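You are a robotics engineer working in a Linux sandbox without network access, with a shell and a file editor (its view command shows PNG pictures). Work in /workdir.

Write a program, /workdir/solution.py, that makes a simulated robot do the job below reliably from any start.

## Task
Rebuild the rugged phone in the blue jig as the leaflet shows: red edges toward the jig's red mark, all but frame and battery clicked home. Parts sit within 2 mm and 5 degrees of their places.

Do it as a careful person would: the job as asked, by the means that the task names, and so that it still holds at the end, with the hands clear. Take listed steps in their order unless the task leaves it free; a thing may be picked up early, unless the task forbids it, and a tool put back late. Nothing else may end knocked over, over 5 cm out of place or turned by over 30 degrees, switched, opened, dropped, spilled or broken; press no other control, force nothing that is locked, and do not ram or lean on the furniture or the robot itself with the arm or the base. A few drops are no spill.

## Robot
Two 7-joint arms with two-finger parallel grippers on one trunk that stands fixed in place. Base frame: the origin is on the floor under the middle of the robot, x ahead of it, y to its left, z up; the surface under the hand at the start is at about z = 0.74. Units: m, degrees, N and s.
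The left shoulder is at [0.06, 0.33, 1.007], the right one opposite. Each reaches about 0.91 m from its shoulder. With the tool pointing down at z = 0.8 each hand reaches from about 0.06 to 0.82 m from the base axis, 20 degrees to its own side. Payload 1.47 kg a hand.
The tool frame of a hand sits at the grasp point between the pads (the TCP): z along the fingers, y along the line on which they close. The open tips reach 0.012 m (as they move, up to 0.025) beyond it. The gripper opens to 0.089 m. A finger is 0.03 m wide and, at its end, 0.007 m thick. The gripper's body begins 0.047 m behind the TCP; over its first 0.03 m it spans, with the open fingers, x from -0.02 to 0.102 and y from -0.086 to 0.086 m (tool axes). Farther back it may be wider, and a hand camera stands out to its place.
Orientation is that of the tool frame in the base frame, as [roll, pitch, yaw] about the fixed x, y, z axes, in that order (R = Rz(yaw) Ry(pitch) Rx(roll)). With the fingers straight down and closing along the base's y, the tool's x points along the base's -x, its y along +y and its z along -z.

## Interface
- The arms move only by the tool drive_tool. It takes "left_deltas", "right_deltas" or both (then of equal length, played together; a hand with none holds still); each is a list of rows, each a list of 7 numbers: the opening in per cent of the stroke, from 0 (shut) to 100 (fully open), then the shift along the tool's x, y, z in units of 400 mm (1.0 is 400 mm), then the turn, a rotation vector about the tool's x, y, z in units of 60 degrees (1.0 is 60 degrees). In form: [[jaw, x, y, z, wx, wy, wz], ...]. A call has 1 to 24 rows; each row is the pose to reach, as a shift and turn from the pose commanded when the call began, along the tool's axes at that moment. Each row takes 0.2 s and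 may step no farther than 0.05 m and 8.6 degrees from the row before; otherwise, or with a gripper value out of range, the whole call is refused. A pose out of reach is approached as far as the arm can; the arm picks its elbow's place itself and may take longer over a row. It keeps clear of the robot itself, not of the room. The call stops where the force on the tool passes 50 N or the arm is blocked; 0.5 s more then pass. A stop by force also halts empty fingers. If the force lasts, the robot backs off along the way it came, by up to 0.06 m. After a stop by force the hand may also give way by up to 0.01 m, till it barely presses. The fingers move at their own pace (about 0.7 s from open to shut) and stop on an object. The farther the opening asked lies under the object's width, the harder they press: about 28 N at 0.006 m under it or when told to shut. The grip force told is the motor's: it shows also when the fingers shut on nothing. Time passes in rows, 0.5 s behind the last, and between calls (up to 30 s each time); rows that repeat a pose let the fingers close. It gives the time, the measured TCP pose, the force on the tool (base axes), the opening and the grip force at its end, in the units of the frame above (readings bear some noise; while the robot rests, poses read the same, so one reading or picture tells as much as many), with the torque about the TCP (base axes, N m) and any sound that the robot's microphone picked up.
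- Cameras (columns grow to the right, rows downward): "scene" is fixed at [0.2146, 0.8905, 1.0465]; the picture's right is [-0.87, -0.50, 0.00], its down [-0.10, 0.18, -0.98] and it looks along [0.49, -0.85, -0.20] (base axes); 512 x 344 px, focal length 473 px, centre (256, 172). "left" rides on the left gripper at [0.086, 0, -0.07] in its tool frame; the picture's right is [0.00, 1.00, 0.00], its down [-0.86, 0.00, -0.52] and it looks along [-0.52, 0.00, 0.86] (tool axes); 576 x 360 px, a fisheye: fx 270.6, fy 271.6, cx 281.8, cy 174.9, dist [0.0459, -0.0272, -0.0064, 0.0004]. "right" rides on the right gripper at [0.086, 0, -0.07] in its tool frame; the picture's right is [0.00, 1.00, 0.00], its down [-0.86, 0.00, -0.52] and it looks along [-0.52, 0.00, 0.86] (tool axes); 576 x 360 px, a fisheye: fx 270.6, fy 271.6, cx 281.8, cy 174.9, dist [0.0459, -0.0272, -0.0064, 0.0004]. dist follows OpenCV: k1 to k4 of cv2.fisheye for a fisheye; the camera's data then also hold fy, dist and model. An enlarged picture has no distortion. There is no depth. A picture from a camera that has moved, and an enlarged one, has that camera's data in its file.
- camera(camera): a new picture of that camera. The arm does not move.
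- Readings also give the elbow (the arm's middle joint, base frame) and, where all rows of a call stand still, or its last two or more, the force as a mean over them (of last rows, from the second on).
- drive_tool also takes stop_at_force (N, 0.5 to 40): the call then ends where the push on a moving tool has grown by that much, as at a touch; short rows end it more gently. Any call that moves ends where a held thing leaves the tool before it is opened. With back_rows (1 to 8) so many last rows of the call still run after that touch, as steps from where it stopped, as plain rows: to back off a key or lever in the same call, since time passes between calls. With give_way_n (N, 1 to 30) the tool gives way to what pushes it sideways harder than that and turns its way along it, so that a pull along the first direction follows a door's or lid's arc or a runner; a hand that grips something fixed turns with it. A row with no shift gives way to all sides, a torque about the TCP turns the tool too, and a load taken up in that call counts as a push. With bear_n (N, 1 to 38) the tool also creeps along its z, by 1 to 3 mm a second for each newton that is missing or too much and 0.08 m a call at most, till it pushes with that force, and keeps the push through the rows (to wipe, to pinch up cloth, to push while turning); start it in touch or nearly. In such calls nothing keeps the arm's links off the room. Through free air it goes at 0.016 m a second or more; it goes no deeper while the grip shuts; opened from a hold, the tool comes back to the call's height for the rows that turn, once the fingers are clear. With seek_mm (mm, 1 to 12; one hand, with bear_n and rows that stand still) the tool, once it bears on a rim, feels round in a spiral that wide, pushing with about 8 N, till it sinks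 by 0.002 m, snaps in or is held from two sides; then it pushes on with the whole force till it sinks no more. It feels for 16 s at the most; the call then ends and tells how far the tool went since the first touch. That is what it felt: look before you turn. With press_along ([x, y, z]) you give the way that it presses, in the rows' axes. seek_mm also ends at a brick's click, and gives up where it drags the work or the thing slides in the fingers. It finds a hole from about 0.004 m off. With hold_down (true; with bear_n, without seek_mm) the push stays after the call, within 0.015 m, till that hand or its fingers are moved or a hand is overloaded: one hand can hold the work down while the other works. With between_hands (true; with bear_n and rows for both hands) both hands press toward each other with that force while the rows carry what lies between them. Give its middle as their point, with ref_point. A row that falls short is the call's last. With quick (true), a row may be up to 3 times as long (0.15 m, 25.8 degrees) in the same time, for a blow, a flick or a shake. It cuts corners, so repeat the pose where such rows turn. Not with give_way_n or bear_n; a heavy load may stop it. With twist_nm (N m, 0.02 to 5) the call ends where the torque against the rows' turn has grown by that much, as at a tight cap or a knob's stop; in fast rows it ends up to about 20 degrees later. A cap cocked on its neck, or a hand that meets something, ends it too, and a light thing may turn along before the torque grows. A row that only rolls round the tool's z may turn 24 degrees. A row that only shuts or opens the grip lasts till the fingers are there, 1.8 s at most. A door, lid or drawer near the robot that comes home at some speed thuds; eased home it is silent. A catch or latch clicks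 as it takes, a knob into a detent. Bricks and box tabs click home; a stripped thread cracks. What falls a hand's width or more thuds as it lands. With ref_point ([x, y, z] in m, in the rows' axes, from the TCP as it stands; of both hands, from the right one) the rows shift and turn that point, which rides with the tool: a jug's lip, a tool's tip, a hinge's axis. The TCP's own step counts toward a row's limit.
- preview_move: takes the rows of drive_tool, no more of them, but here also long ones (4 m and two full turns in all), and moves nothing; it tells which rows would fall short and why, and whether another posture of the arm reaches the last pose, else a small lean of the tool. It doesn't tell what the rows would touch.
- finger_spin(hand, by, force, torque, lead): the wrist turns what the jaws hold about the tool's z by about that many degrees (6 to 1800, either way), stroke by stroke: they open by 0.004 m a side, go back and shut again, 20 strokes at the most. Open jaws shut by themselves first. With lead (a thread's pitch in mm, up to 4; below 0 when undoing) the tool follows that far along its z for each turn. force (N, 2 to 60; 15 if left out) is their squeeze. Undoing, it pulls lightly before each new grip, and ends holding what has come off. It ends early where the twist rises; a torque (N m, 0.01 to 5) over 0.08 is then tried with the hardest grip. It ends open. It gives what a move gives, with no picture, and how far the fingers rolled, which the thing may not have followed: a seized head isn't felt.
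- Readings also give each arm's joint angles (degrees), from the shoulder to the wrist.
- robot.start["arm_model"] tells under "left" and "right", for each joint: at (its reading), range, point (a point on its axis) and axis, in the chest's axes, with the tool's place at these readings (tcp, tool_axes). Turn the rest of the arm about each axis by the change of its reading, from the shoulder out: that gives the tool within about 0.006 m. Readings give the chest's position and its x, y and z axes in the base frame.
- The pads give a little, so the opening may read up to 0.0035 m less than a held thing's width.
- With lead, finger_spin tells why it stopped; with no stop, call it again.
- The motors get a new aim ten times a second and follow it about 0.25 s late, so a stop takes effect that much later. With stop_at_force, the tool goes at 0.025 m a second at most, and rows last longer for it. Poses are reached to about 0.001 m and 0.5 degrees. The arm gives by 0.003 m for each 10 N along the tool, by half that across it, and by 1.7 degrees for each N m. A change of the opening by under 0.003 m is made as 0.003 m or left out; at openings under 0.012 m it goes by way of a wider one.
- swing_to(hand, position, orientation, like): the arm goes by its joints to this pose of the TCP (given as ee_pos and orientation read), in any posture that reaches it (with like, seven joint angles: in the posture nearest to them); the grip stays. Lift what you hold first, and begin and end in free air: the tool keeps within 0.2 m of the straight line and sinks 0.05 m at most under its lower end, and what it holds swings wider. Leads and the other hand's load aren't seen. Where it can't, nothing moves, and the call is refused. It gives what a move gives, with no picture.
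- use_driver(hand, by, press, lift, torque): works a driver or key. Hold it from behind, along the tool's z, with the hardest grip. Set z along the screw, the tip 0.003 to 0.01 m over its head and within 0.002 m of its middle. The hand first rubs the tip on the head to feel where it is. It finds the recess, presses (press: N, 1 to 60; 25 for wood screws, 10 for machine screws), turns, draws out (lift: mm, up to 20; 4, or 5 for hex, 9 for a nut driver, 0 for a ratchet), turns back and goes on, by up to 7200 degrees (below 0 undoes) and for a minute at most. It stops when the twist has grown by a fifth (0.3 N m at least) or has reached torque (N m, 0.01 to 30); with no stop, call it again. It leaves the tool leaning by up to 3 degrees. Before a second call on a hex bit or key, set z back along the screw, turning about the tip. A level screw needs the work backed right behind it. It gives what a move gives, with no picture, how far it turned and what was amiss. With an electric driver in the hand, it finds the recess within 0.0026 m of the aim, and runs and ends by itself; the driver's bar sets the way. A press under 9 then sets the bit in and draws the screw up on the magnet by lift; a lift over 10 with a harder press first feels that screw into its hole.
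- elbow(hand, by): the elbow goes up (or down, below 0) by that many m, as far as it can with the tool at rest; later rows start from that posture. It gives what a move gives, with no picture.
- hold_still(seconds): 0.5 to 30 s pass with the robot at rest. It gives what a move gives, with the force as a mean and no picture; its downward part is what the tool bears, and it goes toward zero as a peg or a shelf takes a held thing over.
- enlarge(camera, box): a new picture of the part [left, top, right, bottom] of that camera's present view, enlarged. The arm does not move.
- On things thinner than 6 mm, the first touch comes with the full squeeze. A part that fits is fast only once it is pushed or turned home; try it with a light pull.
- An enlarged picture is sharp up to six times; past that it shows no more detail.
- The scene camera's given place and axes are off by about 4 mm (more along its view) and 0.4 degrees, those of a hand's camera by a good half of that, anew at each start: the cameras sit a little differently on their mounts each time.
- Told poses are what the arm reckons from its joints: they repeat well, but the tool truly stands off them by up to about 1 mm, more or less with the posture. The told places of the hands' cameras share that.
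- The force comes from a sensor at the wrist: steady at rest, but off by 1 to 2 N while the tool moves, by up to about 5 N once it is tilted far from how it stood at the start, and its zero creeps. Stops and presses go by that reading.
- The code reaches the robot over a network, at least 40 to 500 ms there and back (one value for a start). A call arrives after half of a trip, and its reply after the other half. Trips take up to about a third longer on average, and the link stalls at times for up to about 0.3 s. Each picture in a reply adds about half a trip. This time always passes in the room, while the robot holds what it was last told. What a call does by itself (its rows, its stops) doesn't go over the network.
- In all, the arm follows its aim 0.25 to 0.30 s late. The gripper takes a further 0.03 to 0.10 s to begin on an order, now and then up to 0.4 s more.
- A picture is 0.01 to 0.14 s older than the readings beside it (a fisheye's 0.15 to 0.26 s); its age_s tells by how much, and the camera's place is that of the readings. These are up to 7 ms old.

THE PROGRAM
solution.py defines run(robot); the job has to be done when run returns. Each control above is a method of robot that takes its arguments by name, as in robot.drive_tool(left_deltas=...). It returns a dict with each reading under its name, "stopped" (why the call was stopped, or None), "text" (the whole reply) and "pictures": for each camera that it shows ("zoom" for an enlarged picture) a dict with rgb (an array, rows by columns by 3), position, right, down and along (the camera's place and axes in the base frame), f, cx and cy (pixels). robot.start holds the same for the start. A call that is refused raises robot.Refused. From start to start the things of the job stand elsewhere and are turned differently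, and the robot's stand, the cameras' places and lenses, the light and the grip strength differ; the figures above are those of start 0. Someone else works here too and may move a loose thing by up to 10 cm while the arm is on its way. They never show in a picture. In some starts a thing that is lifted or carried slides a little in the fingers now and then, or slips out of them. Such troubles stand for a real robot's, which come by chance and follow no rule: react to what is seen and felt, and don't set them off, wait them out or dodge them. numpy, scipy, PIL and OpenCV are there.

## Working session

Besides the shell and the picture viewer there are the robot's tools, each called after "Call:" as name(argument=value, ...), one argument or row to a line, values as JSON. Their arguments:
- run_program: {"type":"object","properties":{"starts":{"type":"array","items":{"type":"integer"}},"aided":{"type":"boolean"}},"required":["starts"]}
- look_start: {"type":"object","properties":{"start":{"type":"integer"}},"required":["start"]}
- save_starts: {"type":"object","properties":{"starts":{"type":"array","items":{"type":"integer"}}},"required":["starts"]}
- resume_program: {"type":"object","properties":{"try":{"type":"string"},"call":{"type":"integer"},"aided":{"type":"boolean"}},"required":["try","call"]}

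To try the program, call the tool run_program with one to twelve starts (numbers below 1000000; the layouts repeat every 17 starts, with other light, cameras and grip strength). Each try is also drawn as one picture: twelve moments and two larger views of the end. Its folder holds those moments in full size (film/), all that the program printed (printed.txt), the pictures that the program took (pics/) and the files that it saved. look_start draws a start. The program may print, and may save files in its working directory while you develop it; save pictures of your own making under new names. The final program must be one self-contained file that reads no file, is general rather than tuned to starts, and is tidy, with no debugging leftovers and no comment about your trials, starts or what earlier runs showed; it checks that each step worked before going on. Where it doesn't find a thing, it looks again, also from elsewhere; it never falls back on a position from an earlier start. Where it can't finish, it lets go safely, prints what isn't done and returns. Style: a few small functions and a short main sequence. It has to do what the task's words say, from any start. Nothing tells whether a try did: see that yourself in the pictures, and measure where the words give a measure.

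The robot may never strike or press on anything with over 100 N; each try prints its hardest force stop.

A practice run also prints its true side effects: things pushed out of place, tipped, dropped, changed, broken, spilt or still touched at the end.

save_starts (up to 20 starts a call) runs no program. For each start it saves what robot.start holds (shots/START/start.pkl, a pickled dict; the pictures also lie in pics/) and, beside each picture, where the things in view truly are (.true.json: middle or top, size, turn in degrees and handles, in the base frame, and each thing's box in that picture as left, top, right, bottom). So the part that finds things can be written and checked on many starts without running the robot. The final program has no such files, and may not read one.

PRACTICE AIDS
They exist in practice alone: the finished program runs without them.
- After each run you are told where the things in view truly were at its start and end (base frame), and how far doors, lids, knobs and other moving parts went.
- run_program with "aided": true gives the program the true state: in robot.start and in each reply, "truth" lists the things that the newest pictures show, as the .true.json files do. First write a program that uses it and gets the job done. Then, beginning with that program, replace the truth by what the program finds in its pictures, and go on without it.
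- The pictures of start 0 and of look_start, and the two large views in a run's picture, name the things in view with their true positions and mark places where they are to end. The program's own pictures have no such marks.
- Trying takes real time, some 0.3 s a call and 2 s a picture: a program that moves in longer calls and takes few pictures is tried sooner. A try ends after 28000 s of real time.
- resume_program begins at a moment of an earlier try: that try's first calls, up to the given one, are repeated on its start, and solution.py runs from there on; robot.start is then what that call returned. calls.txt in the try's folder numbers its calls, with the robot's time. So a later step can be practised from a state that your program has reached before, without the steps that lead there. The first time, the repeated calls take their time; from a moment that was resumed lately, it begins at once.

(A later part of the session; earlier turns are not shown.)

```bash
cd /workdir/dev; cat src/b_table.py src/c_view.py
```

```text
@dataclass
class Part:
    """A thing to find; all but the jig also have a seat in the jig's axes and a way to be gripped."""
    name: str
    shape: Shape
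    size: tuple           # along x, y and z
    tint: tuple           # brightness, redness and blueness of its middle against the table's
    period: float         # the turn after which it looks the same
    seat: tuple = (0, 0, 0)
    grip: float = 2.0     # height of the fingertips over its underside
    turn: float = 0.0     # the hand's heading against its x axis
    body: tuple = None    # the tint of its other faces, if it is small enough to tumble
    clicks: bool = True
    is_upright: bool = True
    at: np.ndarray = None
    searches: int = 0     # how often the whole table was searched for it
    tried: list = None    # the ways in which it could not be taken since it was last held

    @property
    def radius(self):
        return np.hypot(*self.size[:2]) / 2

    @property
    def long(self):
        """Too long to be gripped by its ends."""
        return self.size[0] > 80

    @property
    def rest(self):
        """How far over its seat it lies before it is pressed."""
        return 1.2 * self.clicks


ROUND = 1e-6


def tumbled(part):
    """A small part upside down and on its sides: plain blocks, each to be rolled on about its y axis."""
    (narrow, wide), height = sorted(part.size[:2]), part.size[2]
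    periods = {(narrow, wide, height): part.period, (height, wide, narrow): 180, (height, narrow, wide): 180}
    return [replace(part, shape=block(0, 0, x, y, 0, z, x if period == ROUND else 0), size=(x, y, z), tint=part.body,
                    period=period, grip=2.5, turn=0, is_upright=False) for (x, y, z), period in periods.items() if part.body]


def parts():
    """The phone's parts in the leaflet's order."""
    return [
        Part("screen frame", FRAME, (148, 60, 6), (-5, 0, 2), 360, (0, 0, 0), 1, clicks=False),
        Part("logic board", LOGIC, (48, 50, 4.7), (-37, -11, 15), 360, (44, 0, 6.2), -0.7),
        Part("charging board", CHARGER, (26, 50, 4.7), (-27, -15, -2), 360, (-55, 0, 6.2), -0.7),
        Part("wide camera", camera_module(10, 4.3), (10, 10, 6), (-56, -4, 10), 90, (57, 2.6, 9.65), 1.2, 0, (-53, -3, 9)),
        Part("earpiece", EARPIECE, (13, 8, 5.8), (-37, 2, -7), 180, (57, 17, 9.55), 1.4, -90, (-15, 10, -39)),
        Part("main camera", camera_module(14, 6), (14, 14, 6), (-52, -5, 10), 90, (57, -14, 9.65), 1.2, -90, (13, -3, 6)),
        Part("large shield", shield(20), (18, 20, 4.2), (10, -2, 4), 180, (32, -11, 9.6), 0.5, 0, (10, -2, 4)),
        Part("small shield", shield(12), (18, 12, 4.2), (-16, 23, -23), 180, (32, 15, 9.6), 0.5, 0, (-16, 23, -23)),
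        Part("vibration motor", MOTOR, (10, 10, 5.1), (-9, -13, 25), ROUND, (-55, 14, 9.7), 1, 0, (5, -4, 5)),
        Part("loudspeaker", SPEAKER, (16, 22, 6.2), (14, -2, 5), 180, (-55, -11, 9.9), 1.6, -90, (-46, -3, 9)),
        Part("thick battery", BATTERY, (56, 50, 9), (14, -4, 8), 360, (-11, 0, 5.85), 3.8, clicks=False),
        Part("back shell", SHELL, (148, 60, 13.2), (-20, 4, -37), 360, (0, 0, 5.95), 5),
        Part("lens cover", LENS_COVER, (20, 36, 4.1), (-33, -4, 8), 180, (57, -6, 19.65), 0.4, 0, (-55, -3, 9)),
        Part("finger sensor", SENSOR, (13, 13, 4.5), (-29, -34, 7), ROUND, (26, 0, 19.35), 0.6, 0, (-20, -45, 10)),
        Part("card hatch", HATCH, (24, 34, 4), (-32, -4, 10), 180, (-46, 0, 19.65), 0.3, 0, (-32, -4, 10)),
    ]
# ---------------------------------------------------------------- seeing

def tip_length(opening):
    """How far the fingertips reach beyond the grasp point."""
    return np.interp(opening, [0, 9.6, 17.7, 30.7, 45, 57.7, 70.7, 88.7], [24.1, 25, 25.2, 24.9, 23.6, 21.8, 18.4, 12.1])


def hand_boxes(opening):
    """The gripper as boxes in its own axes."""
    tip = -tip_length(opening)
    shape = solid(0, 0, 80, 172, 44, 80)
    for sign in (1, -1):
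        for thickness, above_tip in ((7.5, -0.5), (15, 9), (45, 30)):
            shape += solid(0, sign * (opening / 2 + 0.3 + thickness / 2), 33, thickness, tip + above_tip, 47)
    return shape.boxes


def hidden(eye, points, boxes):
    """Which points have a box between them and the eye."""
    ray = eye - points + 1e-9
    out = np.zeros(len(points), bool)
    for low, high in boxes:
        a, b = (low - points) / ray, (high - points) / ray
        out |= np.minimum(a, b).max(1).clip(0) < np.maximum(a, b).min(1).clip(None, 1)
    return out


class View:
    """An enlarged picture with the poses of its camera and of the hand."""

    def __init__(self, picture, hand, opening, mount):
        self.rgb = picture["rgb"]
        self.image = cv2.GaussianBlur(np.sqrt(self.rgb.astype(np.float32) * 255), (0, 0), 0.8)
        self.focal, self.centre = picture["f"], np.array([picture["cx"], picture["cy"]]) - 0.5
        self.hand, self.opening = hand, opening
        camera = pose(np.array(picture["position"]) * 1000)
        camera[:3, :3] = np.transpose([picture["right"], picture["down"], picture["along"]])
        self.camera = camera @ mount

    def pixels(self, points, nudge=np.eye(4)):
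        seen = apply(inv(self.camera @ nudge), points)
        return self.centre + self.focal * seen[..., :2] / np.maximum(seen[..., 2:], 1)

    def sample(self, pixels):
        pixels = pixels.astype(np.float32)
        return cv2.remap(self.image, pixels[..., 0], pixels[..., 1], cv2.INTER_LINEAR, borderMode=cv2.BORDER_REPLICATE)

    def margin(self, pixels):
        """How many pixels lie between these and the picture's border."""
        return np.minimum(pixels, np.array(self.rgb.shape[1::-1]) - 1 - pixels).min(-1)

    def visible(self, shape, at, others=()):
        """Which edge samples of a shape at this pose are in sight; others are (shape, pose) pairs in the way."""
        eye, points = self.camera[:3, 3], apply(at, shape.edges[:, :3])
        toward = ((apply(inv(at), eye) - shape.edges[:, :3]) * shape.edges[:, 3:6]).sum(1)
        good = (toward - 15) * shape.edges[:, 6] >= 0
        good &= self.margin(self.pixels(points)) > 8
        for boxes, m in [(hand_boxes(self.opening), self.hand), (shape.boxes, at)] + [(s.boxes, m) for s, m in others]:
            good[good] = ~hidden(apply(inv(m), eye), apply(inv(m), points[good]), boxes)
        return good


class Plan:
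    """A picture laid on a level square around a middle, and the directions of its edges (as doubled angles)."""

    def __init__(self, view, middle, half, resolution):
        self.half, self.resolution = half, resolution
        rows, columns = (np.indices((2 * half + 1,) * 2) - half) * resolution
        self.points = middle + np.dstack([columns, rows, 0 * rows])
        pixels = view.pixels(self.points)
        self.image = view.sample(pixels)
        dx, dy = (cv2.Sobel(self.image, cv2.CV_32F, *d, scale=0.125) for d in ((1, 0), (0, 1)))
        power = (dx * dx + dy * dy).sum(2)
        strength = (view.margin(pixels) > 4) / (0.6 * power + 0.6 * cv2.GaussianBlur(power, (0, 0), 1.5) + 12)
        tensor = np.dstack([(dx * dx - dy * dy).sum(2), 2 * (dx * dy).sum(2)]) * strength[..., None]
        self.edges = cv2.GaussianBlur(tensor.astype(np.float32), (0, 0), 0.7)

    def squares(self):
        """Each cell's squared distance from the middle."""
        return ((np.indices(self.image.shape[:2]) - self.half) ** 2).sum(0) * self.resolution ** 2

    def around(self, values, inner, outer):
        """The mean of these values over a ring round each cell."""
        reach = int(outer / self.resolution) + 1
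        distance = np.hypot(*np.ogrid[-reach:reach + 1, -reach:reach + 1]) * self.resolution
        ring = np.float32((distance >= inner) & (distance <= outer))
        return cv2.filter2D(values.astype(np.float32), -1, ring / ring.sum())

    def clutter(self, inner, outer):
        return self.around(np.linalg.norm(self.edges, axis=2), inner, outer)

    def off_colour(self, tint, white, inner, outer):
        """How far the colour round each cell lies from a tint; about 1 at the tolerance."""
        colour = self.around(100 * np.log((self.image + 1) / white), inner, outer)
        colour = colour @ np.float32([[1 / 3, 1, 0], [1 / 3, -1, -1], [1 / 3, 0, 1]])
        return np.linalg.norm((colour - tint) / (np.abs(tint) * [0.25, 0.4, 0.4] + [25, 7, 7]), axis=2)


def search(view, shape, guess, reach, turns, resolution, others=(), penalty=None, keep=1):
    """The best (score, pose) matches of a shape within reach of a guess and at these turns from it."""
    eye, middle = view.camera[:3, 3], guess[:3, 3] + UP * np.median(shape.edges[:, 2])
    size = int((np.linalg.norm(shape.edges[:, :2], axis=1).max() + np.ptp(shape.edges[:, 2])) / resolution) + 4
    span = int(reach / resolution)
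    plan = Plan(view, middle, span + size, resolution)
    best, best_turn = np.full((2 * span + 1,) * 2, -1.0), np.zeros((2 * span + 1,) * 2)
    seen = shape.edges[view.visible(shape, guess, others)]
    for turn in turns:
        at = guess @ pose(yaw=turn)
        edges = shape.edges[view.visible(shape, at, others)] if abs(turn) > 10 else seen
        rays = apply(at, edges[:, :3]) - eye
        cells = np.rint((eye + rays * (middle[2] - eye[2]) / rays[:, 2:] - middle) / resolution).astype(int)
        cells = cells.clip(-size, size) + size
        double = 2 * (np.arctan2(edges[:, 4], edges[:, 3]) + np.radians(angles(at)[0]))
        template = np.zeros((2 * size + 1, 2 * size + 1, 2), np.float32)
        np.add.at(template, (cells[:, 1], cells[:, 0]), np.c_[np.cos(double), np.sin(double)])
        score = cv2.matchTemplate(plan.edges, template, cv2.TM_CCORR) / max(len(edges), 30)
        best_turn[score > best] = turn
        best = np.maximum(best, score)
    if penalty:
        best -= penalty(plan)[size:-size, size:-size]
    found = []
    for _ in range(keep):
        row, column = np.unravel_index(best.argmax(), best.shape)
        offset = np.array([column - span, row - span, 0]) * resolution
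        found.append((best[row, column], shifted(guess, offset) @ pose(yaw=best_turn[row, column])))
        cv2.circle(best, (int(column), int(row)), size // 2, -1.0, -1)
    return found


def nearest_edges(view, start, ahead, reach):
    """The picture's edges across these short lines, within reach (pixels): places, normals and weights."""
    along = (ahead - start) / np.linalg.norm(ahead - start, axis=1, keepdims=True)
    normal = along[:, ::-1] * [1, -1]
    across = np.arange(-reach - 1, reach + 1.1, 0.5)
    grid = (start[:, None, None] + normal[:, None, None] * across[:, None, None]
            + along[:, None, None] * np.arange(-2, 3)[:, None])
    profile = view.sample(grid.reshape(len(start), -1, 2)).reshape(len(start), len(across), 5, 3).mean(2)
    slope = np.linalg.norm(profile[:, 2:] - profile[:, :-2], axis=2)
    before, here, after, across = slope[:, :-2], slope[:, 1:-1], slope[:, 2:], across[2:-2]
    merit = here * (here >= before) * (here > after) * np.exp(-(across / reach) ** 2)
    pick = np.arange(len(start)), merit.argmax(1)
    bend = np.minimum(before[pick] - 2 * here[pick] + after[pick], -1e-6)
    offset = across[pick[1]] + np.clip(0.25 * (before[pick] - after[pick]) / bend, -0.5, 0.5)
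    return start + normal * offset[:, None], normal, np.clip(here[pick] / 6 - 0.3, 0, 1) * (merit[pick] > 0)


def nudge(values):
    return pose(values[:3], *values[3:])


def fit(views, shape, guess, doubt, others=(), reaches=(6, 4, 3, 2, 2)):
    """Lays a shape on the pictures' edges.

    doubt tells how far x, y, z, yaw, lean and roll may lie from the guess; six more free the camera's mount.
    Returns the pose, the share of the samples that lie on an edge, and the correction of the mount.
    """
    seen = [(view, shape.edges[view.visible(shape, guess, others)]) for view in views]
    seen = [(view, edges) for view, edges in seen if len(edges) > 8]
    if not seen:
        return guess, 0.0, np.eye(4)
    values, free = np.zeros(12), len(doubt)

    def project(values, slide=0.0):
        at, mount = guess @ nudge(values[:6]), nudge(values[6:])
        return [view.pixels(apply(at, edges[:, :3] + slide * np.cross(UP, edges[:, 3:6])), mount) for view, edges in seen]

    for reach in reaches:
        lines = zip(seen, project(values), project(values, 0.1))
        place, normal, weight = map(np.concatenate, zip(*(nearest_edges(v, a, b, reach) for (v, _), a, b in lines)))
        now = np.vstack(project(values))
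        slopes = np.transpose([((np.vstack(project(values + 0.01 * axis)) - now) * normal).sum(1) * 100
                               for axis in np.eye(12)[:free]])
        miss, change, prior = ((place - now) * normal).sum(1), np.zeros(free), 4 / np.square(doubt)
        for _ in range(4):
            trust = weight / (1 + ((miss - slopes @ change) / (reach / 3)) ** 2)
            change = np.linalg.solve(slopes.T * trust @ slopes + np.diag(prior), slopes.T * trust @ miss - prior * values[:free])
        values[:free] += change
    tolerance = max(1.2, 0.2 * views[0].focal / np.linalg.norm((views[0].camera - guess)[:3, 3]))
    share = np.mean((weight > 0.2) & (abs(miss - slopes @ change) < tolerance))
    return guess @ nudge(values[:6]), share, nudge(values[6:])
```

```bash
cd /workdir/dev; cat src/d_hand.py src/e_find.py
```

```text
# ---------------------------------------------------------------- moving

FLIP = np.diag([1.0, -1, -1, 1])
OPEN, CLEAR_HEIGHT, PAD_HALF = 89.0, 818.0, 15.3
SIDE_GIVE = 0.15  # mm for each N
SHOULDER = np.array([60.0, 330, 1007])
PARK = np.array([400.0, 400, 1030])
LENS = np.array([86.0, 0, 70])
LENS_AXES = np.array([[0, -1, 0], [-0.857, 0, 0.515], [-0.515, 0, -0.857]])


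def in_reach(goal):
    """Whether the left arm gets its hand to a pose with the elbow still bent."""
    shoulder = apply(inv(goal), SHOULDER)
    return np.hypot(np.hypot(*shoulder[:2]) - 76, shoulder[2] - 247) < 636


def unwound(heading):
    """A heading within half a turn of the middle of the wrist's range."""
    return wrap(heading - 20) + 20


def raised(goal, height=CLEAR_HEIGHT):
    return shifted(goal, UP * max(0.0, height - goal[2, 3]))


class Hand:
    """One arm, moved by absolute poses, and its camera."""

    def __init__(self, robot, side):
        self.robot, self.side, self.snapped, self.mount = robot, side, False, np.eye(4)
        self.fisheye = robot.camera(camera=side)["pictures"][side]
        self.begin(robot.start)

    def begin(self, reply):
        """Goes on from the pose that this reply tells."""
        self.read(reply)
        self.aim, self.jaw = self.pose, self.opening
        self.heading = unwound(angles(self.pose)[0])

    def read(self, reply):
        self.reply = reply
        tool = pose(np.array(reply[self.side + "_ee_pos"]) * 1000)
        tool[:3, :3] = Rotation.from_euler("xyz", reply[self.side + "_orientation"], degrees=True).as_matrix()
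        self.pose, self.opening = tool @ FLIP, reply[self.side + "_grip_width"] * 1000
        self.force = np.array(reply.get(self.side + "_mean force") or reply[self.side + "_force"])
        self.holds = reply[self.side + "_grasp_force"] > 5 and self.opening > 2
        self.joints = reply[self.side + "_joint angles"]
        self.snapped |= any(line.startswith("heard") and "snap" in line for line in reply.get("text", "").splitlines())

    def move(self, goal=None, jaw=None, step=40.0, rest=0, **options):
        """Goes straight to a pose, in rows of this step. False if it was stopped or fell short."""
        goal = self.aim if goal is None else goal
        self.jaw = self.jaw if jaw is None else jaw
        start = np.r_[self.aim[:3, 3], self.heading, angles(self.aim)[1:]]
        way = np.r_[goal[:3, 3], angles(goal)] - start
        way[3] = wrap(way[3]) if abs(wrap(way[3])) < 15 else unwound(angles(goal)[0]) - self.heading
        count = int(max(1, np.linalg.norm(way[:3]) / step + 0.99, np.linalg.norm(way[3:]) / 7 + 0.99))
        stations = [start + way * min(1, (i + 1) / count) for i in range(count + rest)]
        for done in range(0, len(stations), 20):
            batch = stations[done:done + 20]
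            rows = [self.row(pose(s[:3], *s[3:])) for s in batch]
            self.read(self.robot.drive_tool(**{self.side + "_deltas": rows}, **options))
            self.aim, self.heading = pose(batch[-1][:3], *batch[-1][3:]), batch[-1][3]
            if self.reply["stopped"] or "out of reach" in self.reply["text"]:
                share = (self.pose[:3, 3] - start[:3]) @ way[:3] / max(way[:3] @ way[:3], 1e-6)
                end = start + way * np.clip(share, 0, 1)
                self.aim, self.heading = pose(end[:3], *end[3:]), end[3]
                if "stop_at_force" not in options:
                    self.settle(0)
                return False
        if rest and abs(self.force[2]) < 3:
            self.settle(0.5)
        return True

    def settle(self, play):
        """Takes the measured pose as the commanded one, but for this much play."""
        turns = angles(self.pose) + np.clip(wrap(angles(self.aim) - angles(self.pose)), -0.7 * play, 0.7 * play)
        self.heading += wrap(turns[0] - self.heading)
        self.aim = pose(self.pose[:3, 3] + np.clip((self.aim - self.pose)[:3, 3], -play, play), *turns)

    def park(self):
        """Goes up out of the way, and brings the wrist, and if it can the shoulder, to the middle of their ranges."""
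        self.move(raised(self.aim, 950), step=15)
        self.move(pose(PARK, *angles(self.aim)))
        for arm in ((-60, -40, 40, 130), self.joints[:4]):
            with suppress(self.robot.Refused):
                return self.begin(self.robot.swing_to(hand=self.side, position=(PARK / 1000).tolist(),
                                                      orientation=[180, 0, 0], like=[*arm, 0, 70, -25]))

    def flipped(self):
        return self.joints[1] < 0

    def lengthwise(self, at):
        """The turn, 0 or 180, that lays the pads along a thing's x axis with the lesser roll of the wrist."""
        return 180 * (abs(wrap(self.heading - angles(at)[0])) > 135)

    def travel(self, goal, jaw=None, height=CLEAR_HEIGHT, **options):
        """Rises clear of the work and goes across to a pose, or to above it."""
        risen = self.aim[2, 3] > height - 1 or self.move(raised(self.aim, height), step=15)
        if not (risen and self.move(raised(goal, height), jaw, rest=3, **options)):
            raise Trouble("the hand was stopped on its way")

    def lower(self, goal, beyond=0.0):
        """Goes down to a pose, then slowly this much beyond it. True if it met something."""
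        near = shifted(goal, UP * (4 if beyond else 0))
        if self.aim[2, 3] > near[2, 3] and not self.move(near, step=4, rest=0 if beyond else 2, stop_at_force=4):
            return True
        return bool(beyond) and not self.move(shifted(goal, -UP * beyond), step=1, stop_at_force=2.5)

    def push(self, most):
        """Pushes straight down from a touch, steering against sideways forces, till a snap or this force."""
        start, zero, drift = self.pose, self.force, np.zeros(3)
        for _ in range(25):
            load = self.force - zero
            if self.snapped or load[2] > most:
                break
            side = (SIDE_GIVE * load + (start - self.pose)[:3, 3]) * [1, 1, 0]
            drift += 0.35 * side
            if not self.move(shifted(self.aim, 0.8 * side + drift - UP * np.clip(0.3 * (most + 1 - load[2]), 0.5, 1.6)), rest=3):
                break
        self.move(start, step=5)

    def row(self, goal):
        delta = inv(self.aim @ FLIP) @ goal @ FLIP
        turn = Rotation.from_matrix(delta[:3, :3]).as_rotvec(degrees=True)
        return [float(v) for v in (np.clip(self.jaw / 0.89, 0, 100), *(delta[:3, 3] / 400), *(turn / 60))]

    def look(self, place, radius):
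        """An enlarged picture of what lies within this radius of a place."""
        x, y, z = ray = LENS_AXES @ (apply(inv(self.pose), place) - LENS)
        eye = self.fisheye
        scale = eye["f"] * np.arctan2(np.hypot(x, y), z) / max(np.hypot(x, y), 1e-6)
        size = np.array(eye["rgb"].shape[1::-1])
        half = np.clip(eye["f"] * np.arctan2(radius, np.linalg.norm(ray)), 45, size[1] / 2)
        middle = np.clip([eye["cx"] + scale * x, eye["cy"] + scale * y], half, size - half)
        box = [int(v) for v in (*(middle - half), *(middle + half))]
        picture = self.robot.enlarge(camera=self.side, box=box)["pictures"]["zoom"]
        return View(picture, self.pose, self.opening, self.mount)


# ---------------------------------------------------------------- finding

SURVEY = [(x, y) for i, x in enumerate((330, 500, 670, 840)) for y in (505, 340, 175, 10)[::(-1) ** i]]
WORK_DEPTH = 272.0  # from the jig to just before the leaflet
ASIDE = 55.0  # of the two pictures that tell heights
LEVEL = [pose()]
TILTS = LEVEL + [pose(-UP * tilt / 6.5, 0, tilt * np.cos(way), tilt * np.sin(way))
                 for tilt in (12, 24) for way in np.radians(range(0, 360, 720 // tilt))]


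def shows_red(view, part, at):
    """Whether there is a red edge where a part at this pose has its own."""
    strip = np.mgrid[0.36:0.55:24j, -0.25:0.25:9j, 1:2].T[0] * part.size
    colour = np.log(view.sample(view.pixels(apply(at, strip))) + 1)
    return (colour[..., 0] - colour[..., 1]).mean(0).max() > 0.2


def recognise(view, white, part, guess, reach, keep=1):
    """Matches of a part at any turn, by its edges, its colours and the plain ground around it."""
    resolution = np.clip(part.radius / 45, 0.33, 1.2) * (1.6 if reach > 50 else 1)
    step = np.degrees(2 * resolution / part.radius)

    def penalty(plan):
        own = plan.off_colour(part.tint, white, 0, 0.4 * min(part.size[:2]))
        ring = part.radius + 3, part.radius + 9
        ground = 0.1 * np.clip(plan.off_colour((-3, -2, 3), white, *ring) - 0.7, 0, 1) + 0.4 * plan.clutter(*ring)
        return 0.3 * np.clip(own - 0.7, 0, 1.5) + ground * (part.radius < 25)

    def red_end_first(score, at):
        ends = [end for end in (at, at @ pose(yaw=180)) if shows_red(view, part, end)]
        return (score, ends[0]) if ends else (score - 0.12, at)

    turns = np.arange(-part.period / 2, part.period / 2, step)
    matches = search(view, part.shape, guess, reach, turns, resolution, penalty=penalty, keep=keep)
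    return [red_end_first(*match) for match in matches] if part.period == 360 else matches


def measure(view, shape, guess, reach, swing, doubt, others=(), tilts=(), enough=(0.4, 0.62)):
    """The exact pose of a shape within this reach and swing of a guess, or near one of these tilts.

    None unless enough of its edges fit: a least share, and a least sum of that share and the search's score.
    """
    radius = np.linalg.norm(shape.edges[:, :2], axis=1).max()
    resolution = np.clip(radius / 150, 0.25, 0.4)
    turns = np.linspace(-swing, swing, 2 * int(np.radians(swing) * radius / resolution / 2) + 1) if swing > 1 else [0]

    def match(guess, doubt, reaches):
        score, start = search(view, shape, guess, reach, turns, resolution, others, lambda plan: 0.003 * plan.squares())[0]
        at, share, _ = fit([view], shape, start, doubt, others, reaches)
        return share, score, at

    share, score, at = match(guess, doubt, (6, 4, 3, 2, 2))
    if share < 0.85 and tilts:
        askew = max((match(guess @ tilt, (3, 3, 2.5, 2, 4, 4), (12, 9, 6, 4, 3, 2)) for tilt in tilts), key=first)
        if askew[0] > share + 0.12:
            share, score, at = askew
    return at if share > enough[0] and share + score > enough[1] else None


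def obstacles(views, white, part):
    """Points on the edges round a part, in its axes, from two pictures taken from either side of it."""
    cell, steps = 0.4, np.arange(-12, 15)
    seen = [recognise(view, white, part, part.at, 3.5)[0][1] for view in views]
    plans = [Plan(view, at[:3, 3] + UP * part.size[2], int((part.radius + 27) / cell), cell) for view, at in zip(views, seen)]
    one, other = (plan.image - cv2.GaussianBlur(plan.image, (0, 0), 3) for plan in plans)
    unlike = np.array([cv2.blur(abs(one - np.roll(other, step, (0, 1))).sum(2), (5, 5)) for step in steps])
    sure = (np.linalg.norm(plans[0].edges, axis=2) > 0.5) & (unlike.min(0) < 0.6 * np.median(unlike, axis=0))
    to_part = inv(pose(seen[0][:3, 3], angles(part.at)[0]))
    eye, points = apply(to_part, views[0].camera[:3, 3]), apply(to_part, plans[0].points[sure])
    own = hidden(eye, 2 * points - eye, solid(0, 0, part.size[0] + 4, part.size[1] + 4, -2, part.size[2]).boxes)
    return (points + (eye - points) * steps[unlike.argmin(0)[sure], None] * cell / (2 * ASIDE))[~own]


class Bench:
    """The working hand and what it knows of the table."""

    def __init__(self, robot):
        Hand(robot, "right").move(pose((300, -300, 1060), 180))
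        self.hand = Hand(robot, "left")
        self.hand.park()
        self.jig = Part("jig", JIG, (176, 83, 0), (-8, -29, 26), 360)
        self.built = JIG
        self.views, self.white, self.heights, self.lie = {}, None, {}, 90.0
        self.spot = pose()  # where a part was last set aside
        self.misled = []    # where the present part was taken to lie, in vain

    def overhead(self, place, radius, aside=0.0):
        """A picture from as nearly straight above a place as the arm gets, or from this far aside along x and y."""
        low, high = np.add((350, 0), abs(aside)), np.subtract((620, 600), abs(aside))
        self.hand.travel(pose((*np.clip((place[0] + radius / 2 - 38, place[1]), low, high) + aside, 990), 0, 31), OPEN)
        return self.hand.look(place, radius)

    def survey(self, offset):
        self.views = {(x, y): self.overhead((x, y, TABLE + 10), 110) for x, y in np.add(SURVEY, offset)}
        self.white = np.median([np.median(view.image, axis=(0, 1)) for view in self.views.values()], axis=0)

    def sightings(self, view, part, guess, reach, keep=1):
        """Where a picture may show a part, as (score, part or tumbled form at that pose); plain forms count for less."""
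        found = [(score, replace(part, at=at)) for score, at in recognise(view, self.white, part, guess, reach, keep)]
        marked, top = found[0]
        for form in tumbled(part) if part.searches or part.tried is not None else ():
            decoys = self.misled + 2 * [self.jig.at @ pose(place) for place in JIG_LUGS]
            for score, at in recognise(view, self.white, form, guess, reach, keep):
                if marked < 0.63 * score or apart(at, top.at) > part.radius:
                    found.append((0.8 * score - 0.08 * sum(apart(at, decoy) < 8 for decoy in decoys), replace(form, at=at)))
        return found

    def likely(self, part):
        """The poses in the work area at which the survey shows something like a part."""
        height = TABLE + (12.5 if part is self.jig else 0 if part.long else 11)
        yaw = self.lie if part.period == ROUND else 90
        depth = np.inf if part is self.jig else self.jig.at[0, 3] + WORK_DEPTH
        matches = [(score, seen.at) for spot, view in self.views.items() if spot[0] - 90 < depth
                   for score, seen in self.sightings(view, part, pose((*spot, height), yaw), 90, keep=3) if seen.at[0, 3] < depth]
        matches.sort(key=first, reverse=True)
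        poses = []
        for score, at in matches:
            if score > matches[0][0] - 0.15 and all(apart(at, other) > 20 for other in poses):
                poses.append(at)
        return poses[:5]

    def inspect(self, part, guesses, reach=30):
        """The best sighting of a part in close looks at these guesses."""
        matches = [match for at in guesses
                   for match in self.sightings(self.overhead(at[:3, 3], part.radius + reach + 5), part, at, reach)]
        return max(matches, key=first, default=(0, None))

    def locate(self, part):
        """A part as it lies: where it was or where the last survey shows it, else by a new survey from other places."""
        known = part.at is not None
        score, seen = self.inspect(part, [part.at], 45) if known else self.inspect(part, self.likely(part))
        if score < 0.53:
            self.survey((0, 45, -45)[part.searches % 3])
            part.searches += 1
            score, seen = max((max(score + 0.15, 0.48) if known else score, seen), self.inspect(part, self.likely(part)), key=first)
        if score < 0.45:
            raise Trouble("it was not found")
        if part.period == 180 and not known:
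            self.lie = angles(seen.at)[0]  # round parts are taken to lie like their neighbours
        return seen

    def level(self):
        """Sets the jig's height by its end bar; the arm tells another height once its shoulder has flipped."""
        hand, jig = self.hand, self.jig
        if hand.flipped() not in self.heights and not hand.holds:
            bar, back = replace(jig, at=jig.at @ pose((94, 0, 0)), size=(0, 0, 5)), hand.aim
            feel_height(hand, bar, Grip(hand.lengthwise(jig.at)))
            if not self.heights or abs(bar.at[2, 3] - jig.at[2, 3]) < 3.2:
                jig.at[2, 3] = self.heights[hand.flipped()] = bar.at[2, 3]
            hand.travel(back)
        jig.at[2, 3] = self.heights.get(hand.flipped(), jig.at[2, 3])

    def ground(self, at):
        """This pose, let down on what lies under it."""
        place, boxes = apply(inv(self.jig.at), at[:3, 3])[:2], self.built.boxes
        under = ((boxes[:, 0, :2] <= place) & (place <= boxes[:, 1, :2])).all(1)
        return pose((*at[:2, 3], self.jig.at[2, 3] + boxes[under, 1, 2].max(initial=-8)), angles(at)[0])

    def free_spot(self):
        """The emptiest place on the table in front of the jig."""
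        middle = np.array([self.jig.at[0, 3] - 135, self.jig.at[1, 3], TABLE])
        clutter = Plan(self.overhead(middle, 120), middle, 110, 1.0).clutter(0, 55)[55:-55, 90:-90]
        row, column = np.unravel_index(clutter.argmin(), clutter.shape)
        return middle + [column - 20, row - 55, 0]

    def calibrate(self):
        """Finds the jig by sight and touch, and the camera's mount by looking at it from four sides."""
        hand, jig, views = self.hand, self.jig, []
        self.heights.clear()
        jig.at = self.locate(jig).at
        for turn in (90, 0, -90, -180):
            hand.travel(shifted(jig.at, UP * 100) @ pose(yaw=turn), OPEN)
            views.append(hand.look(jig.at[:3, 3], jig.radius))
        seen = np.array([search(view, JIG, jig.at, 10, np.arange(-2, 2.1, 0.5), 0.5)[0][1] for view in views])
        jig.at = pose((*seen[:, :2, 3].mean(0), jig.at[2, 3]), np.mean([angles(at)[0] for at in seen]))
        self.level()
        rough = pose(np.mean([view.camera[:3, :3].T @ (jig.at - at)[:3, 3] for view, at in zip(views, seen)], axis=0))
        for view in views:
            view.camera = view.camera @ rough
        jig.at, share, fine = fit(views, JIG, jig.at, (2, 2, 0.05, 1, 0.02, 0.02, 2, 2, 2, 0.4, 0.4, 0.4), reaches=(8, 6, 4, 3, 3))
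        if share < 0.3:
            raise Trouble("the jig could not be measured")
        hand.mount = rough @ fine
        for view in self.views.values():
            view.camera = view.camera @ hand.mount
```

```bash
cd /workdir/dev; cat src/f_work.py
```

```text
# ---------------------------------------------------------------- handling

PLAY = 5.0  # how much wider than a part the fingers open


@dataclass
class Grip:
    """The hand's heading against a thing's x axis, and its lean."""
    turn: float
    lean: float = 0.0


def over(at, grip, opening, height):
    """The hand's pose with the lowest edge of its fingertips at this height over a thing's underside."""
    edge, ahead = (PAD_HALF, (grip.lean - 45) / 10) if grip.lean else (0, 0)  # a leaning pad's corner straddles the middle
    return at @ pose(UP * height, grip.turn) @ pose((ahead, 0, 0), 0, grip.lean) @ pose((edge, 0, tip_length(opening)))


def feel_height(hand, part, grip, opening=0.0):
    """Touches a part's top, and corrects its height by that."""
    top = over(part.at, grip, opening, part.size[2])
    hand.travel(top, opening, stop_at_force=14)
    if not hand.lower(top, beyond=part.at[2, 3] + part.size[2] + 4 - TABLE):
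        raise Trouble("its top was not felt")
    part.at = shifted(part.at, UP * (hand.pose[2, 3] - top[2, 3]))


def width_of(part, turn):
    return part.size[0 if round(turn / 90) % 2 else 1]


def sight(bench, part, grip, roughly):
    """A loose part's pose, by a touch and a look from just above; unless roughly, it has to lie level."""
    hand, opening = bench.hand, width_of(part, grip.turn) + 14
    feel_height(hand, part, grip)
    bench.level()
    hand.move(over(part.at, grip, opening, part.size[2] + 12))
    hand.move(jaw=opening, rest=4)
    view = hand.look(part.at[:3, 3] + UP * part.size[2] / 2, part.radius + 10)
    doubt, tilts = (1, 1, 0.1, min(2, part.period), 0.1, 0.1), TILTS if roughly and part.radius > 25 else ()
    at = measure(view, part.shape, part.at, 8, min(6, part.period / 2), doubt, (), tilts, (0.25, 0.62) if roughly else (0.4, 1.05))
    if at is None or hand.snapped:
        raise Trouble("it does not lie loose where it was seen")
    part.at = upright(at)
    return at


def pick(bench, part, grip, roughly=False):
    """Grips and lifts a part; returns its pose in the hand."""
    hand, width = bench.hand, width_of(part, grip.turn)
    at = sight(bench, part, grip, roughly)
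    deep = over(at, grip, width, part.grip - 2 * roughly)
    shallow = over(at, grip, width, part.grip + 2.4 + 5 * np.linalg.norm(at[:2, 2]))
    hand.move(over(at, grip, width, part.size[2] + 12), width + PLAY + 2 * roughly, rest=3)
    if hand.lower(deep) and hand.pose[2, 3] > shallow[2, 3]:
        raise Trouble("the fingers met something")
    hand.move(raised(hand.aim, hand.pose[2, 3] - 0.5), width - 7, rest=4)
    held = inv(hand.pose) @ at
    if abs(hand.opening - width) > 1.8 or not hand.move(shifted(hand.aim, UP * 12), step=4, stop_at_force=15):
        raise Trouble("it was not gripped")
    part.tried = []
    return pose(held[:3, 3] * [1, 0, 1], 0, -grip.lean) @ pose(yaw=-grip.turn)


def check_hold(hand):
    if not hand.holds:
        raise Trouble("it slipped from the fingers")


def carry(bench, part, held, goal):
    """Takes a held part to above a pose, keeping low till it nears the phone; returns the hand's pose for that."""
    hand, there = bench.hand, goal @ inv(held)
    path = np.linspace((hand.aim @ held)[:3, 3], goal[:3, 3], 20)
    near = (abs(apply(inv(bench.jig.at), path))[:, :2] < np.add((94, 50), part.radius)).all(1)
    low_way = (path[max(0, near.argmax() - 1)] - path[0]) * [1, 1, 0]
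    floor = bench.jig.at[2, 3] + (there - goal)[2, 3]
    try:
        hand.travel(pose(hand.aim[:3, 3] + low_way, hand.heading, angles(there)[1]), height=floor + 12.5, step=12)
        hand.travel(there, height=floor + max(15, bench.built.boxes[:, 1, 2].max() + 8), step=12)
        check_hold(hand)
    finally:
        part.at = bench.ground(hand.pose @ held)
    return pose(there[:3, 3], *angles(there)[:2])


def let_go(hand, rise=14.0):
    hand.move(jaw=max(hand.opening, hand.jaw) + 4.5, rest=3)
    hand.move(shifted(hand.aim, UP * rise), step=5, rest=2)


def within_reach(part, grip):
    return in_reach(raised(over(part.at, grip, 0, part.size[2])))


def drag(bench, part, grip, way):
    """Slides a part this way with the fingertips on its top."""
    hand = bench.hand
    feel_height(hand, part, grip, opening=24 * part.long)
    start = hand.aim
    hand.move(shifted(start, -UP * 3), step=1)
    hand.move(shifted(hand.aim, way), step=4)
    part.at = shifted(part.at, (hand.pose - start)[:3, 3] * [1, 1, 0])
    hand.move(shifted(hand.aim, UP * 15), step=5, rest=1)


def stage(bench, part, grip):
    """Sets a part down on a free spot near the robot."""
    spot = bench.spot = pose(bench.free_spot(), angles(part.at if grip.lean else bench.jig.at)[0])
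    held = pick(bench, part, grip, roughly=True)
    bench.hand.lower(shifted(carry(bench, part, held, spot), UP * 2), beyond=8)
    let_go(bench.hand)
    bench.hand.park()
    part.at = spot


def roll(bench, part):
    """Tips a tumbled part over to the right: the hand takes it lying nearly level, and rises beyond upright."""
    hand, turn = bench.hand, 180 * (angles(part.at)[0] > 0)
    pick(bench, part, Grip(turn, 65), roughly=True)
    end = over(part.at, Grip(turn, -3 - 0.9 * part.size[0]), part.size[1], part.size[0] / 2 + 2)
    hand.move(shifted(end, UP * 8), rest=2)
    hand.lower(end, beyond=6)
    let_go(hand, 25)
    hand.park()


def bring_near(bench, part):
    """Fetches a part with a leaning hand to where the upright hand reaches it."""
    if part.long:
        way = np.zeros(3)
        while not within_reach(replace(part, at=shifted(part.at, way * 0.8)), Grip(0)):
            way[0] -= 5
        drag(bench, part, Grip(-angles(part.at)[0], 30), way)
    else:
        x, y, _ = apply(inv(part.at), SHOULDER)
        grips = [Grip(90 * round(np.arctan2(-y, -x) * 2 / np.pi), lean) for lean in (20, 26, 32, 38, 44)]
        stage(bench, part, next((grip for grip in grips if within_reach(part, grip)), grips[-1]))


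def crowding(points, part, grip):
    """How much of these obstacles reaches into the fingers' place in a grip."""
    opening = width_of(part, grip.turn) + PLAY
    x, y, z = apply(inv(over(pose(), grip, opening, part.grip) @ pose(-UP * tip_length(opening))), points).T
    depth = np.min([PAD_HALF - abs(x), opening / 2 + 7 + 0.45 * z - abs(y), z - 1.5], axis=0)
    return np.clip(depth + 0.5, 0, 3).sum() / 20


def way_out(points, part):
    """The level direction that leads a part away from these obstacles."""
    half = np.divide(part.size[:2], 2)
    offsets = points[:, :2].clip(-half, half) - points[:, :2]
    push = points[:, 2].clip(0, 5) / (np.linalg.norm(offsets, axis=1) + 2) ** 3 @ offsets
    return part.at[:3, :2] @ push / max(np.linalg.norm(push), 1e-9)


def loosen(bench, part):
    """Moves a part to where it can be gripped as usual, in the way that has the most room; False if there is no need."""
    views = [bench.overhead(part.at[:3, 3], part.radius + 36, aside) for aside in (-ASIDE, ASIDE)]
    points, grips = obstacles(views, bench.white, part), [Grip(best_turn(bench, part, part.turn))]
    if not part.long:
        grips.append(Grip(best_turn(bench, part, part.turn + 90)))
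        grips += [Grip(turn, lean) for turn in (0, 90, 180, 270) for lean in (20, 45) if within_reach(part, Grip(turn, lean))
                  and (lean < 30 or abs(wrap(angles(part.at)[0] + turn)) > 50)]  # else the wrist would flip

    def cost(way, grip):
        failures = sum(4 * ((grip.turn - other.turn) % 180 == 0) + 8 * (grip == other) for done, other in part.tried if done is way)
        return {None: 0, stage: 3, drag: 8 if part.long else 20}[way] + grip.lean / 15 + crowding(points, part, grip) + failures

    way, grip = min([(None, grips[0])] * part.is_upright + [(way, grip) for way in (stage, drag) for grip in grips], key=lambda pair: cost(*pair))
    part.tried.append((way, grip))
    if way is stage:
        stage(bench, part, grip)
    elif way is drag:
        sight(bench, part, grip, roughly=True)
        drag(bench, part, grip, 20 * way_out(points, part))
    return way is not None


def compare(bench, part, guess, reach, doubt=(1, 1, 0.1, 2, 0.3, 0.3)):
    """A part's pose (None if it is not seen) and its seat's, both from one picture."""
    seat = bench.jig.at @ pose(part.seat)
    view = bench.hand.look((seat[:3, 3] + guess[:3, 3]) / 2 + UP * part.size[2] / 2, part.radius + 20)
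    swing, tilts = min(2 * doubt[3], part.period / 2), LEVEL if part.radius > 18 else ()
    at = measure(view, part.shape, guess, reach, swing, doubt, [(bench.built, bench.jig.at)], tilts)
    cover = [(part.shape, guess if at is None else at)]
    jig = measure(view, bench.built, bench.jig.at, 3, 0, (1, 1, 0.1, 0.2, 0.05, 0.05), cover)
    return at, seat if jig is None else jig @ pose(part.seat)


def miss(part, at, seat):
    """The level move that takes a part to its seat, and the farthest that any of its edges has to go."""
    turn = wrap(angles(seat)[0] - angles(at)[0], part.period)
    move = pose(seat[:3, 3] * [1, 1, 0], turn) @ pose(-at[:3, 3] * [1, 1, 0])
    return move, apart(seat, at) + abs(np.radians(turn)) * part.size[0] / 2


def place(bench, part, held):
    """Lines a held part up over its seat, sets it down, corrects what is still amiss, and lets go."""
    hand, seat = bench.hand, bench.jig.at @ pose(part.seat)
    hand.lower(shifted(carry(bench, part, held, shifted(seat, UP * part.rest)), UP * 8))
    bench.level()
    for touches in range(5):
        check_hold(hand)
        at, seat = compare(bench, part, hand.pose @ held, 6, (1, 1, 0.1, 0.4, 0.3, 0.3))
        at = hand.pose @ held if at is None else at
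        held, gap = inv(hand.pose) @ at, (at - seat)[2, 3] - part.rest
        move, distance = miss(part, at, seat)
        if hand.snapped or touches == 4 or touches and distance + max(gap, 0) / 2 < 1:
            break
        home = move @ pose(hand.pose[:3, 3] - UP * gap, angles(hand.pose)[0])
        if touches:
            hand.move(shifted(hand.aim, UP * 3))
        hand.move(raised(home, hand.aim[2, 3]), rest=3)
        hand.lower(home, beyond=4)
    let_go(hand)
    part.at = shifted(seat, UP * part.rest)


def press(bench, part):
    """Presses a part that lies on its seat with shut fingertips until it is home."""
    hand = bench.hand
    hand.move(jaw=hand.jaw + 10, rest=3)
    at, seat = compare(bench, part, part.at, 6)
    if at is not None and miss(part, at, seat)[1] > 2:
        part.at = upright(at)
        raise Trouble("it lies beside its seat")
    top = over(seat, Grip(hand.lengthwise(seat)), 0, part.size[2] + part.rest)
    hand.move(shifted(top, UP * 12), jaw=0, rest=4)
    hand.lower(top, beyond=5)
    level = -3 < hand.pose[2, 3] - top[2, 3] < 1 + part.clicks
    if part.clicks and level:
        hand.push(46)
    hand.move(shifted(top, UP * 14), step=5, rest=1)
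    if not (hand.snapped if part.clicks else level):
        raise Trouble("it did not go home")


def best_turn(bench, part, turn):
    """This turn of the grip or the opposite one: that which suits the wrist and keeps the camera toward the jig."""
    def cost(turn):
        grip = part.at @ pose(yaw=turn)
        strain = max(0, abs(unwound(angles(grip)[0]) - 20) - 125)
        return np.linalg.norm(apply(grip, LENS)[:2] - bench.jig.at[:2, 3]) + 30 * strain

    return min(turn, turn + 180, key=cost)


def prepare(bench, part):
    """Makes one move with a part that is out of reach, tumbled or hemmed in; False if it needs none."""
    if not within_reach(part, Grip(part.turn)):
        bring_near(bench, part)
    elif not part.is_upright and apart(part.at, bench.spot) < 45 and abs(wrap(angles(part.at)[0] - 90, 180)) < 25:
        roll(bench, part)
    else:
        return part.tried is not None and loosen(bench, part)
    return True


def fetch(bench, part):
    """Finds and picks a part; returns its pose in the hand."""
    for _ in range(8):
        seen = bench.locate(part)
        seen.at = raised(seen.at, bench.ground(seen.at)[2, 3])
        try:
            if not prepare(bench, seen):
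                return pick(bench, seen, Grip(best_turn(bench, seen, seen.turn)))
        except Trouble:
            bench.misled.append(seen.at)
            raise
        finally:
            part.at, part.tried = seen.at, seen.tried or []
    raise Trouble("it could not be laid ready")


def install(bench, part):
    hand = bench.hand
    if not hand.snapped:
        place(bench, part, fetch(bench, part))
    if not hand.snapped:
        press(bench, part)
    bench.built += part.shape.at(part.seat)
    hand.snapped, bench.misled = False, []


def withdraw(hand):
    """Sets down what is in the hand, and parks the arm."""
    if hand.holds:
        hand.lower(shifted(hand.aim, -UP * 4), beyond=70)
        let_go(hand)
    hand.park()


def persist(bench, part, step):
    """Repeats a step till it works."""
    for _ in range(14):
        try:
            return step()
        except Trouble as trouble:
            print(f"{part.name}: {trouble}")
            withdraw(bench.hand)
    raise Trouble(f"no way was found to deal with the {part.name}")


def run(robot):
    bench, todo = Bench(robot), parts()
    try:
        persist(bench, bench.jig, bench.calibrate)
        while todo:
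            persist(bench, todo[0], lambda: install(bench, todo[0]))
            todo.pop(0)
    except (Trouble, robot.Refused) as trouble:
        print(f"Stopped: {trouble}. Not fitted: {', '.join(part.name for part in todo)}.")
    withdraw(bench.hand)
```

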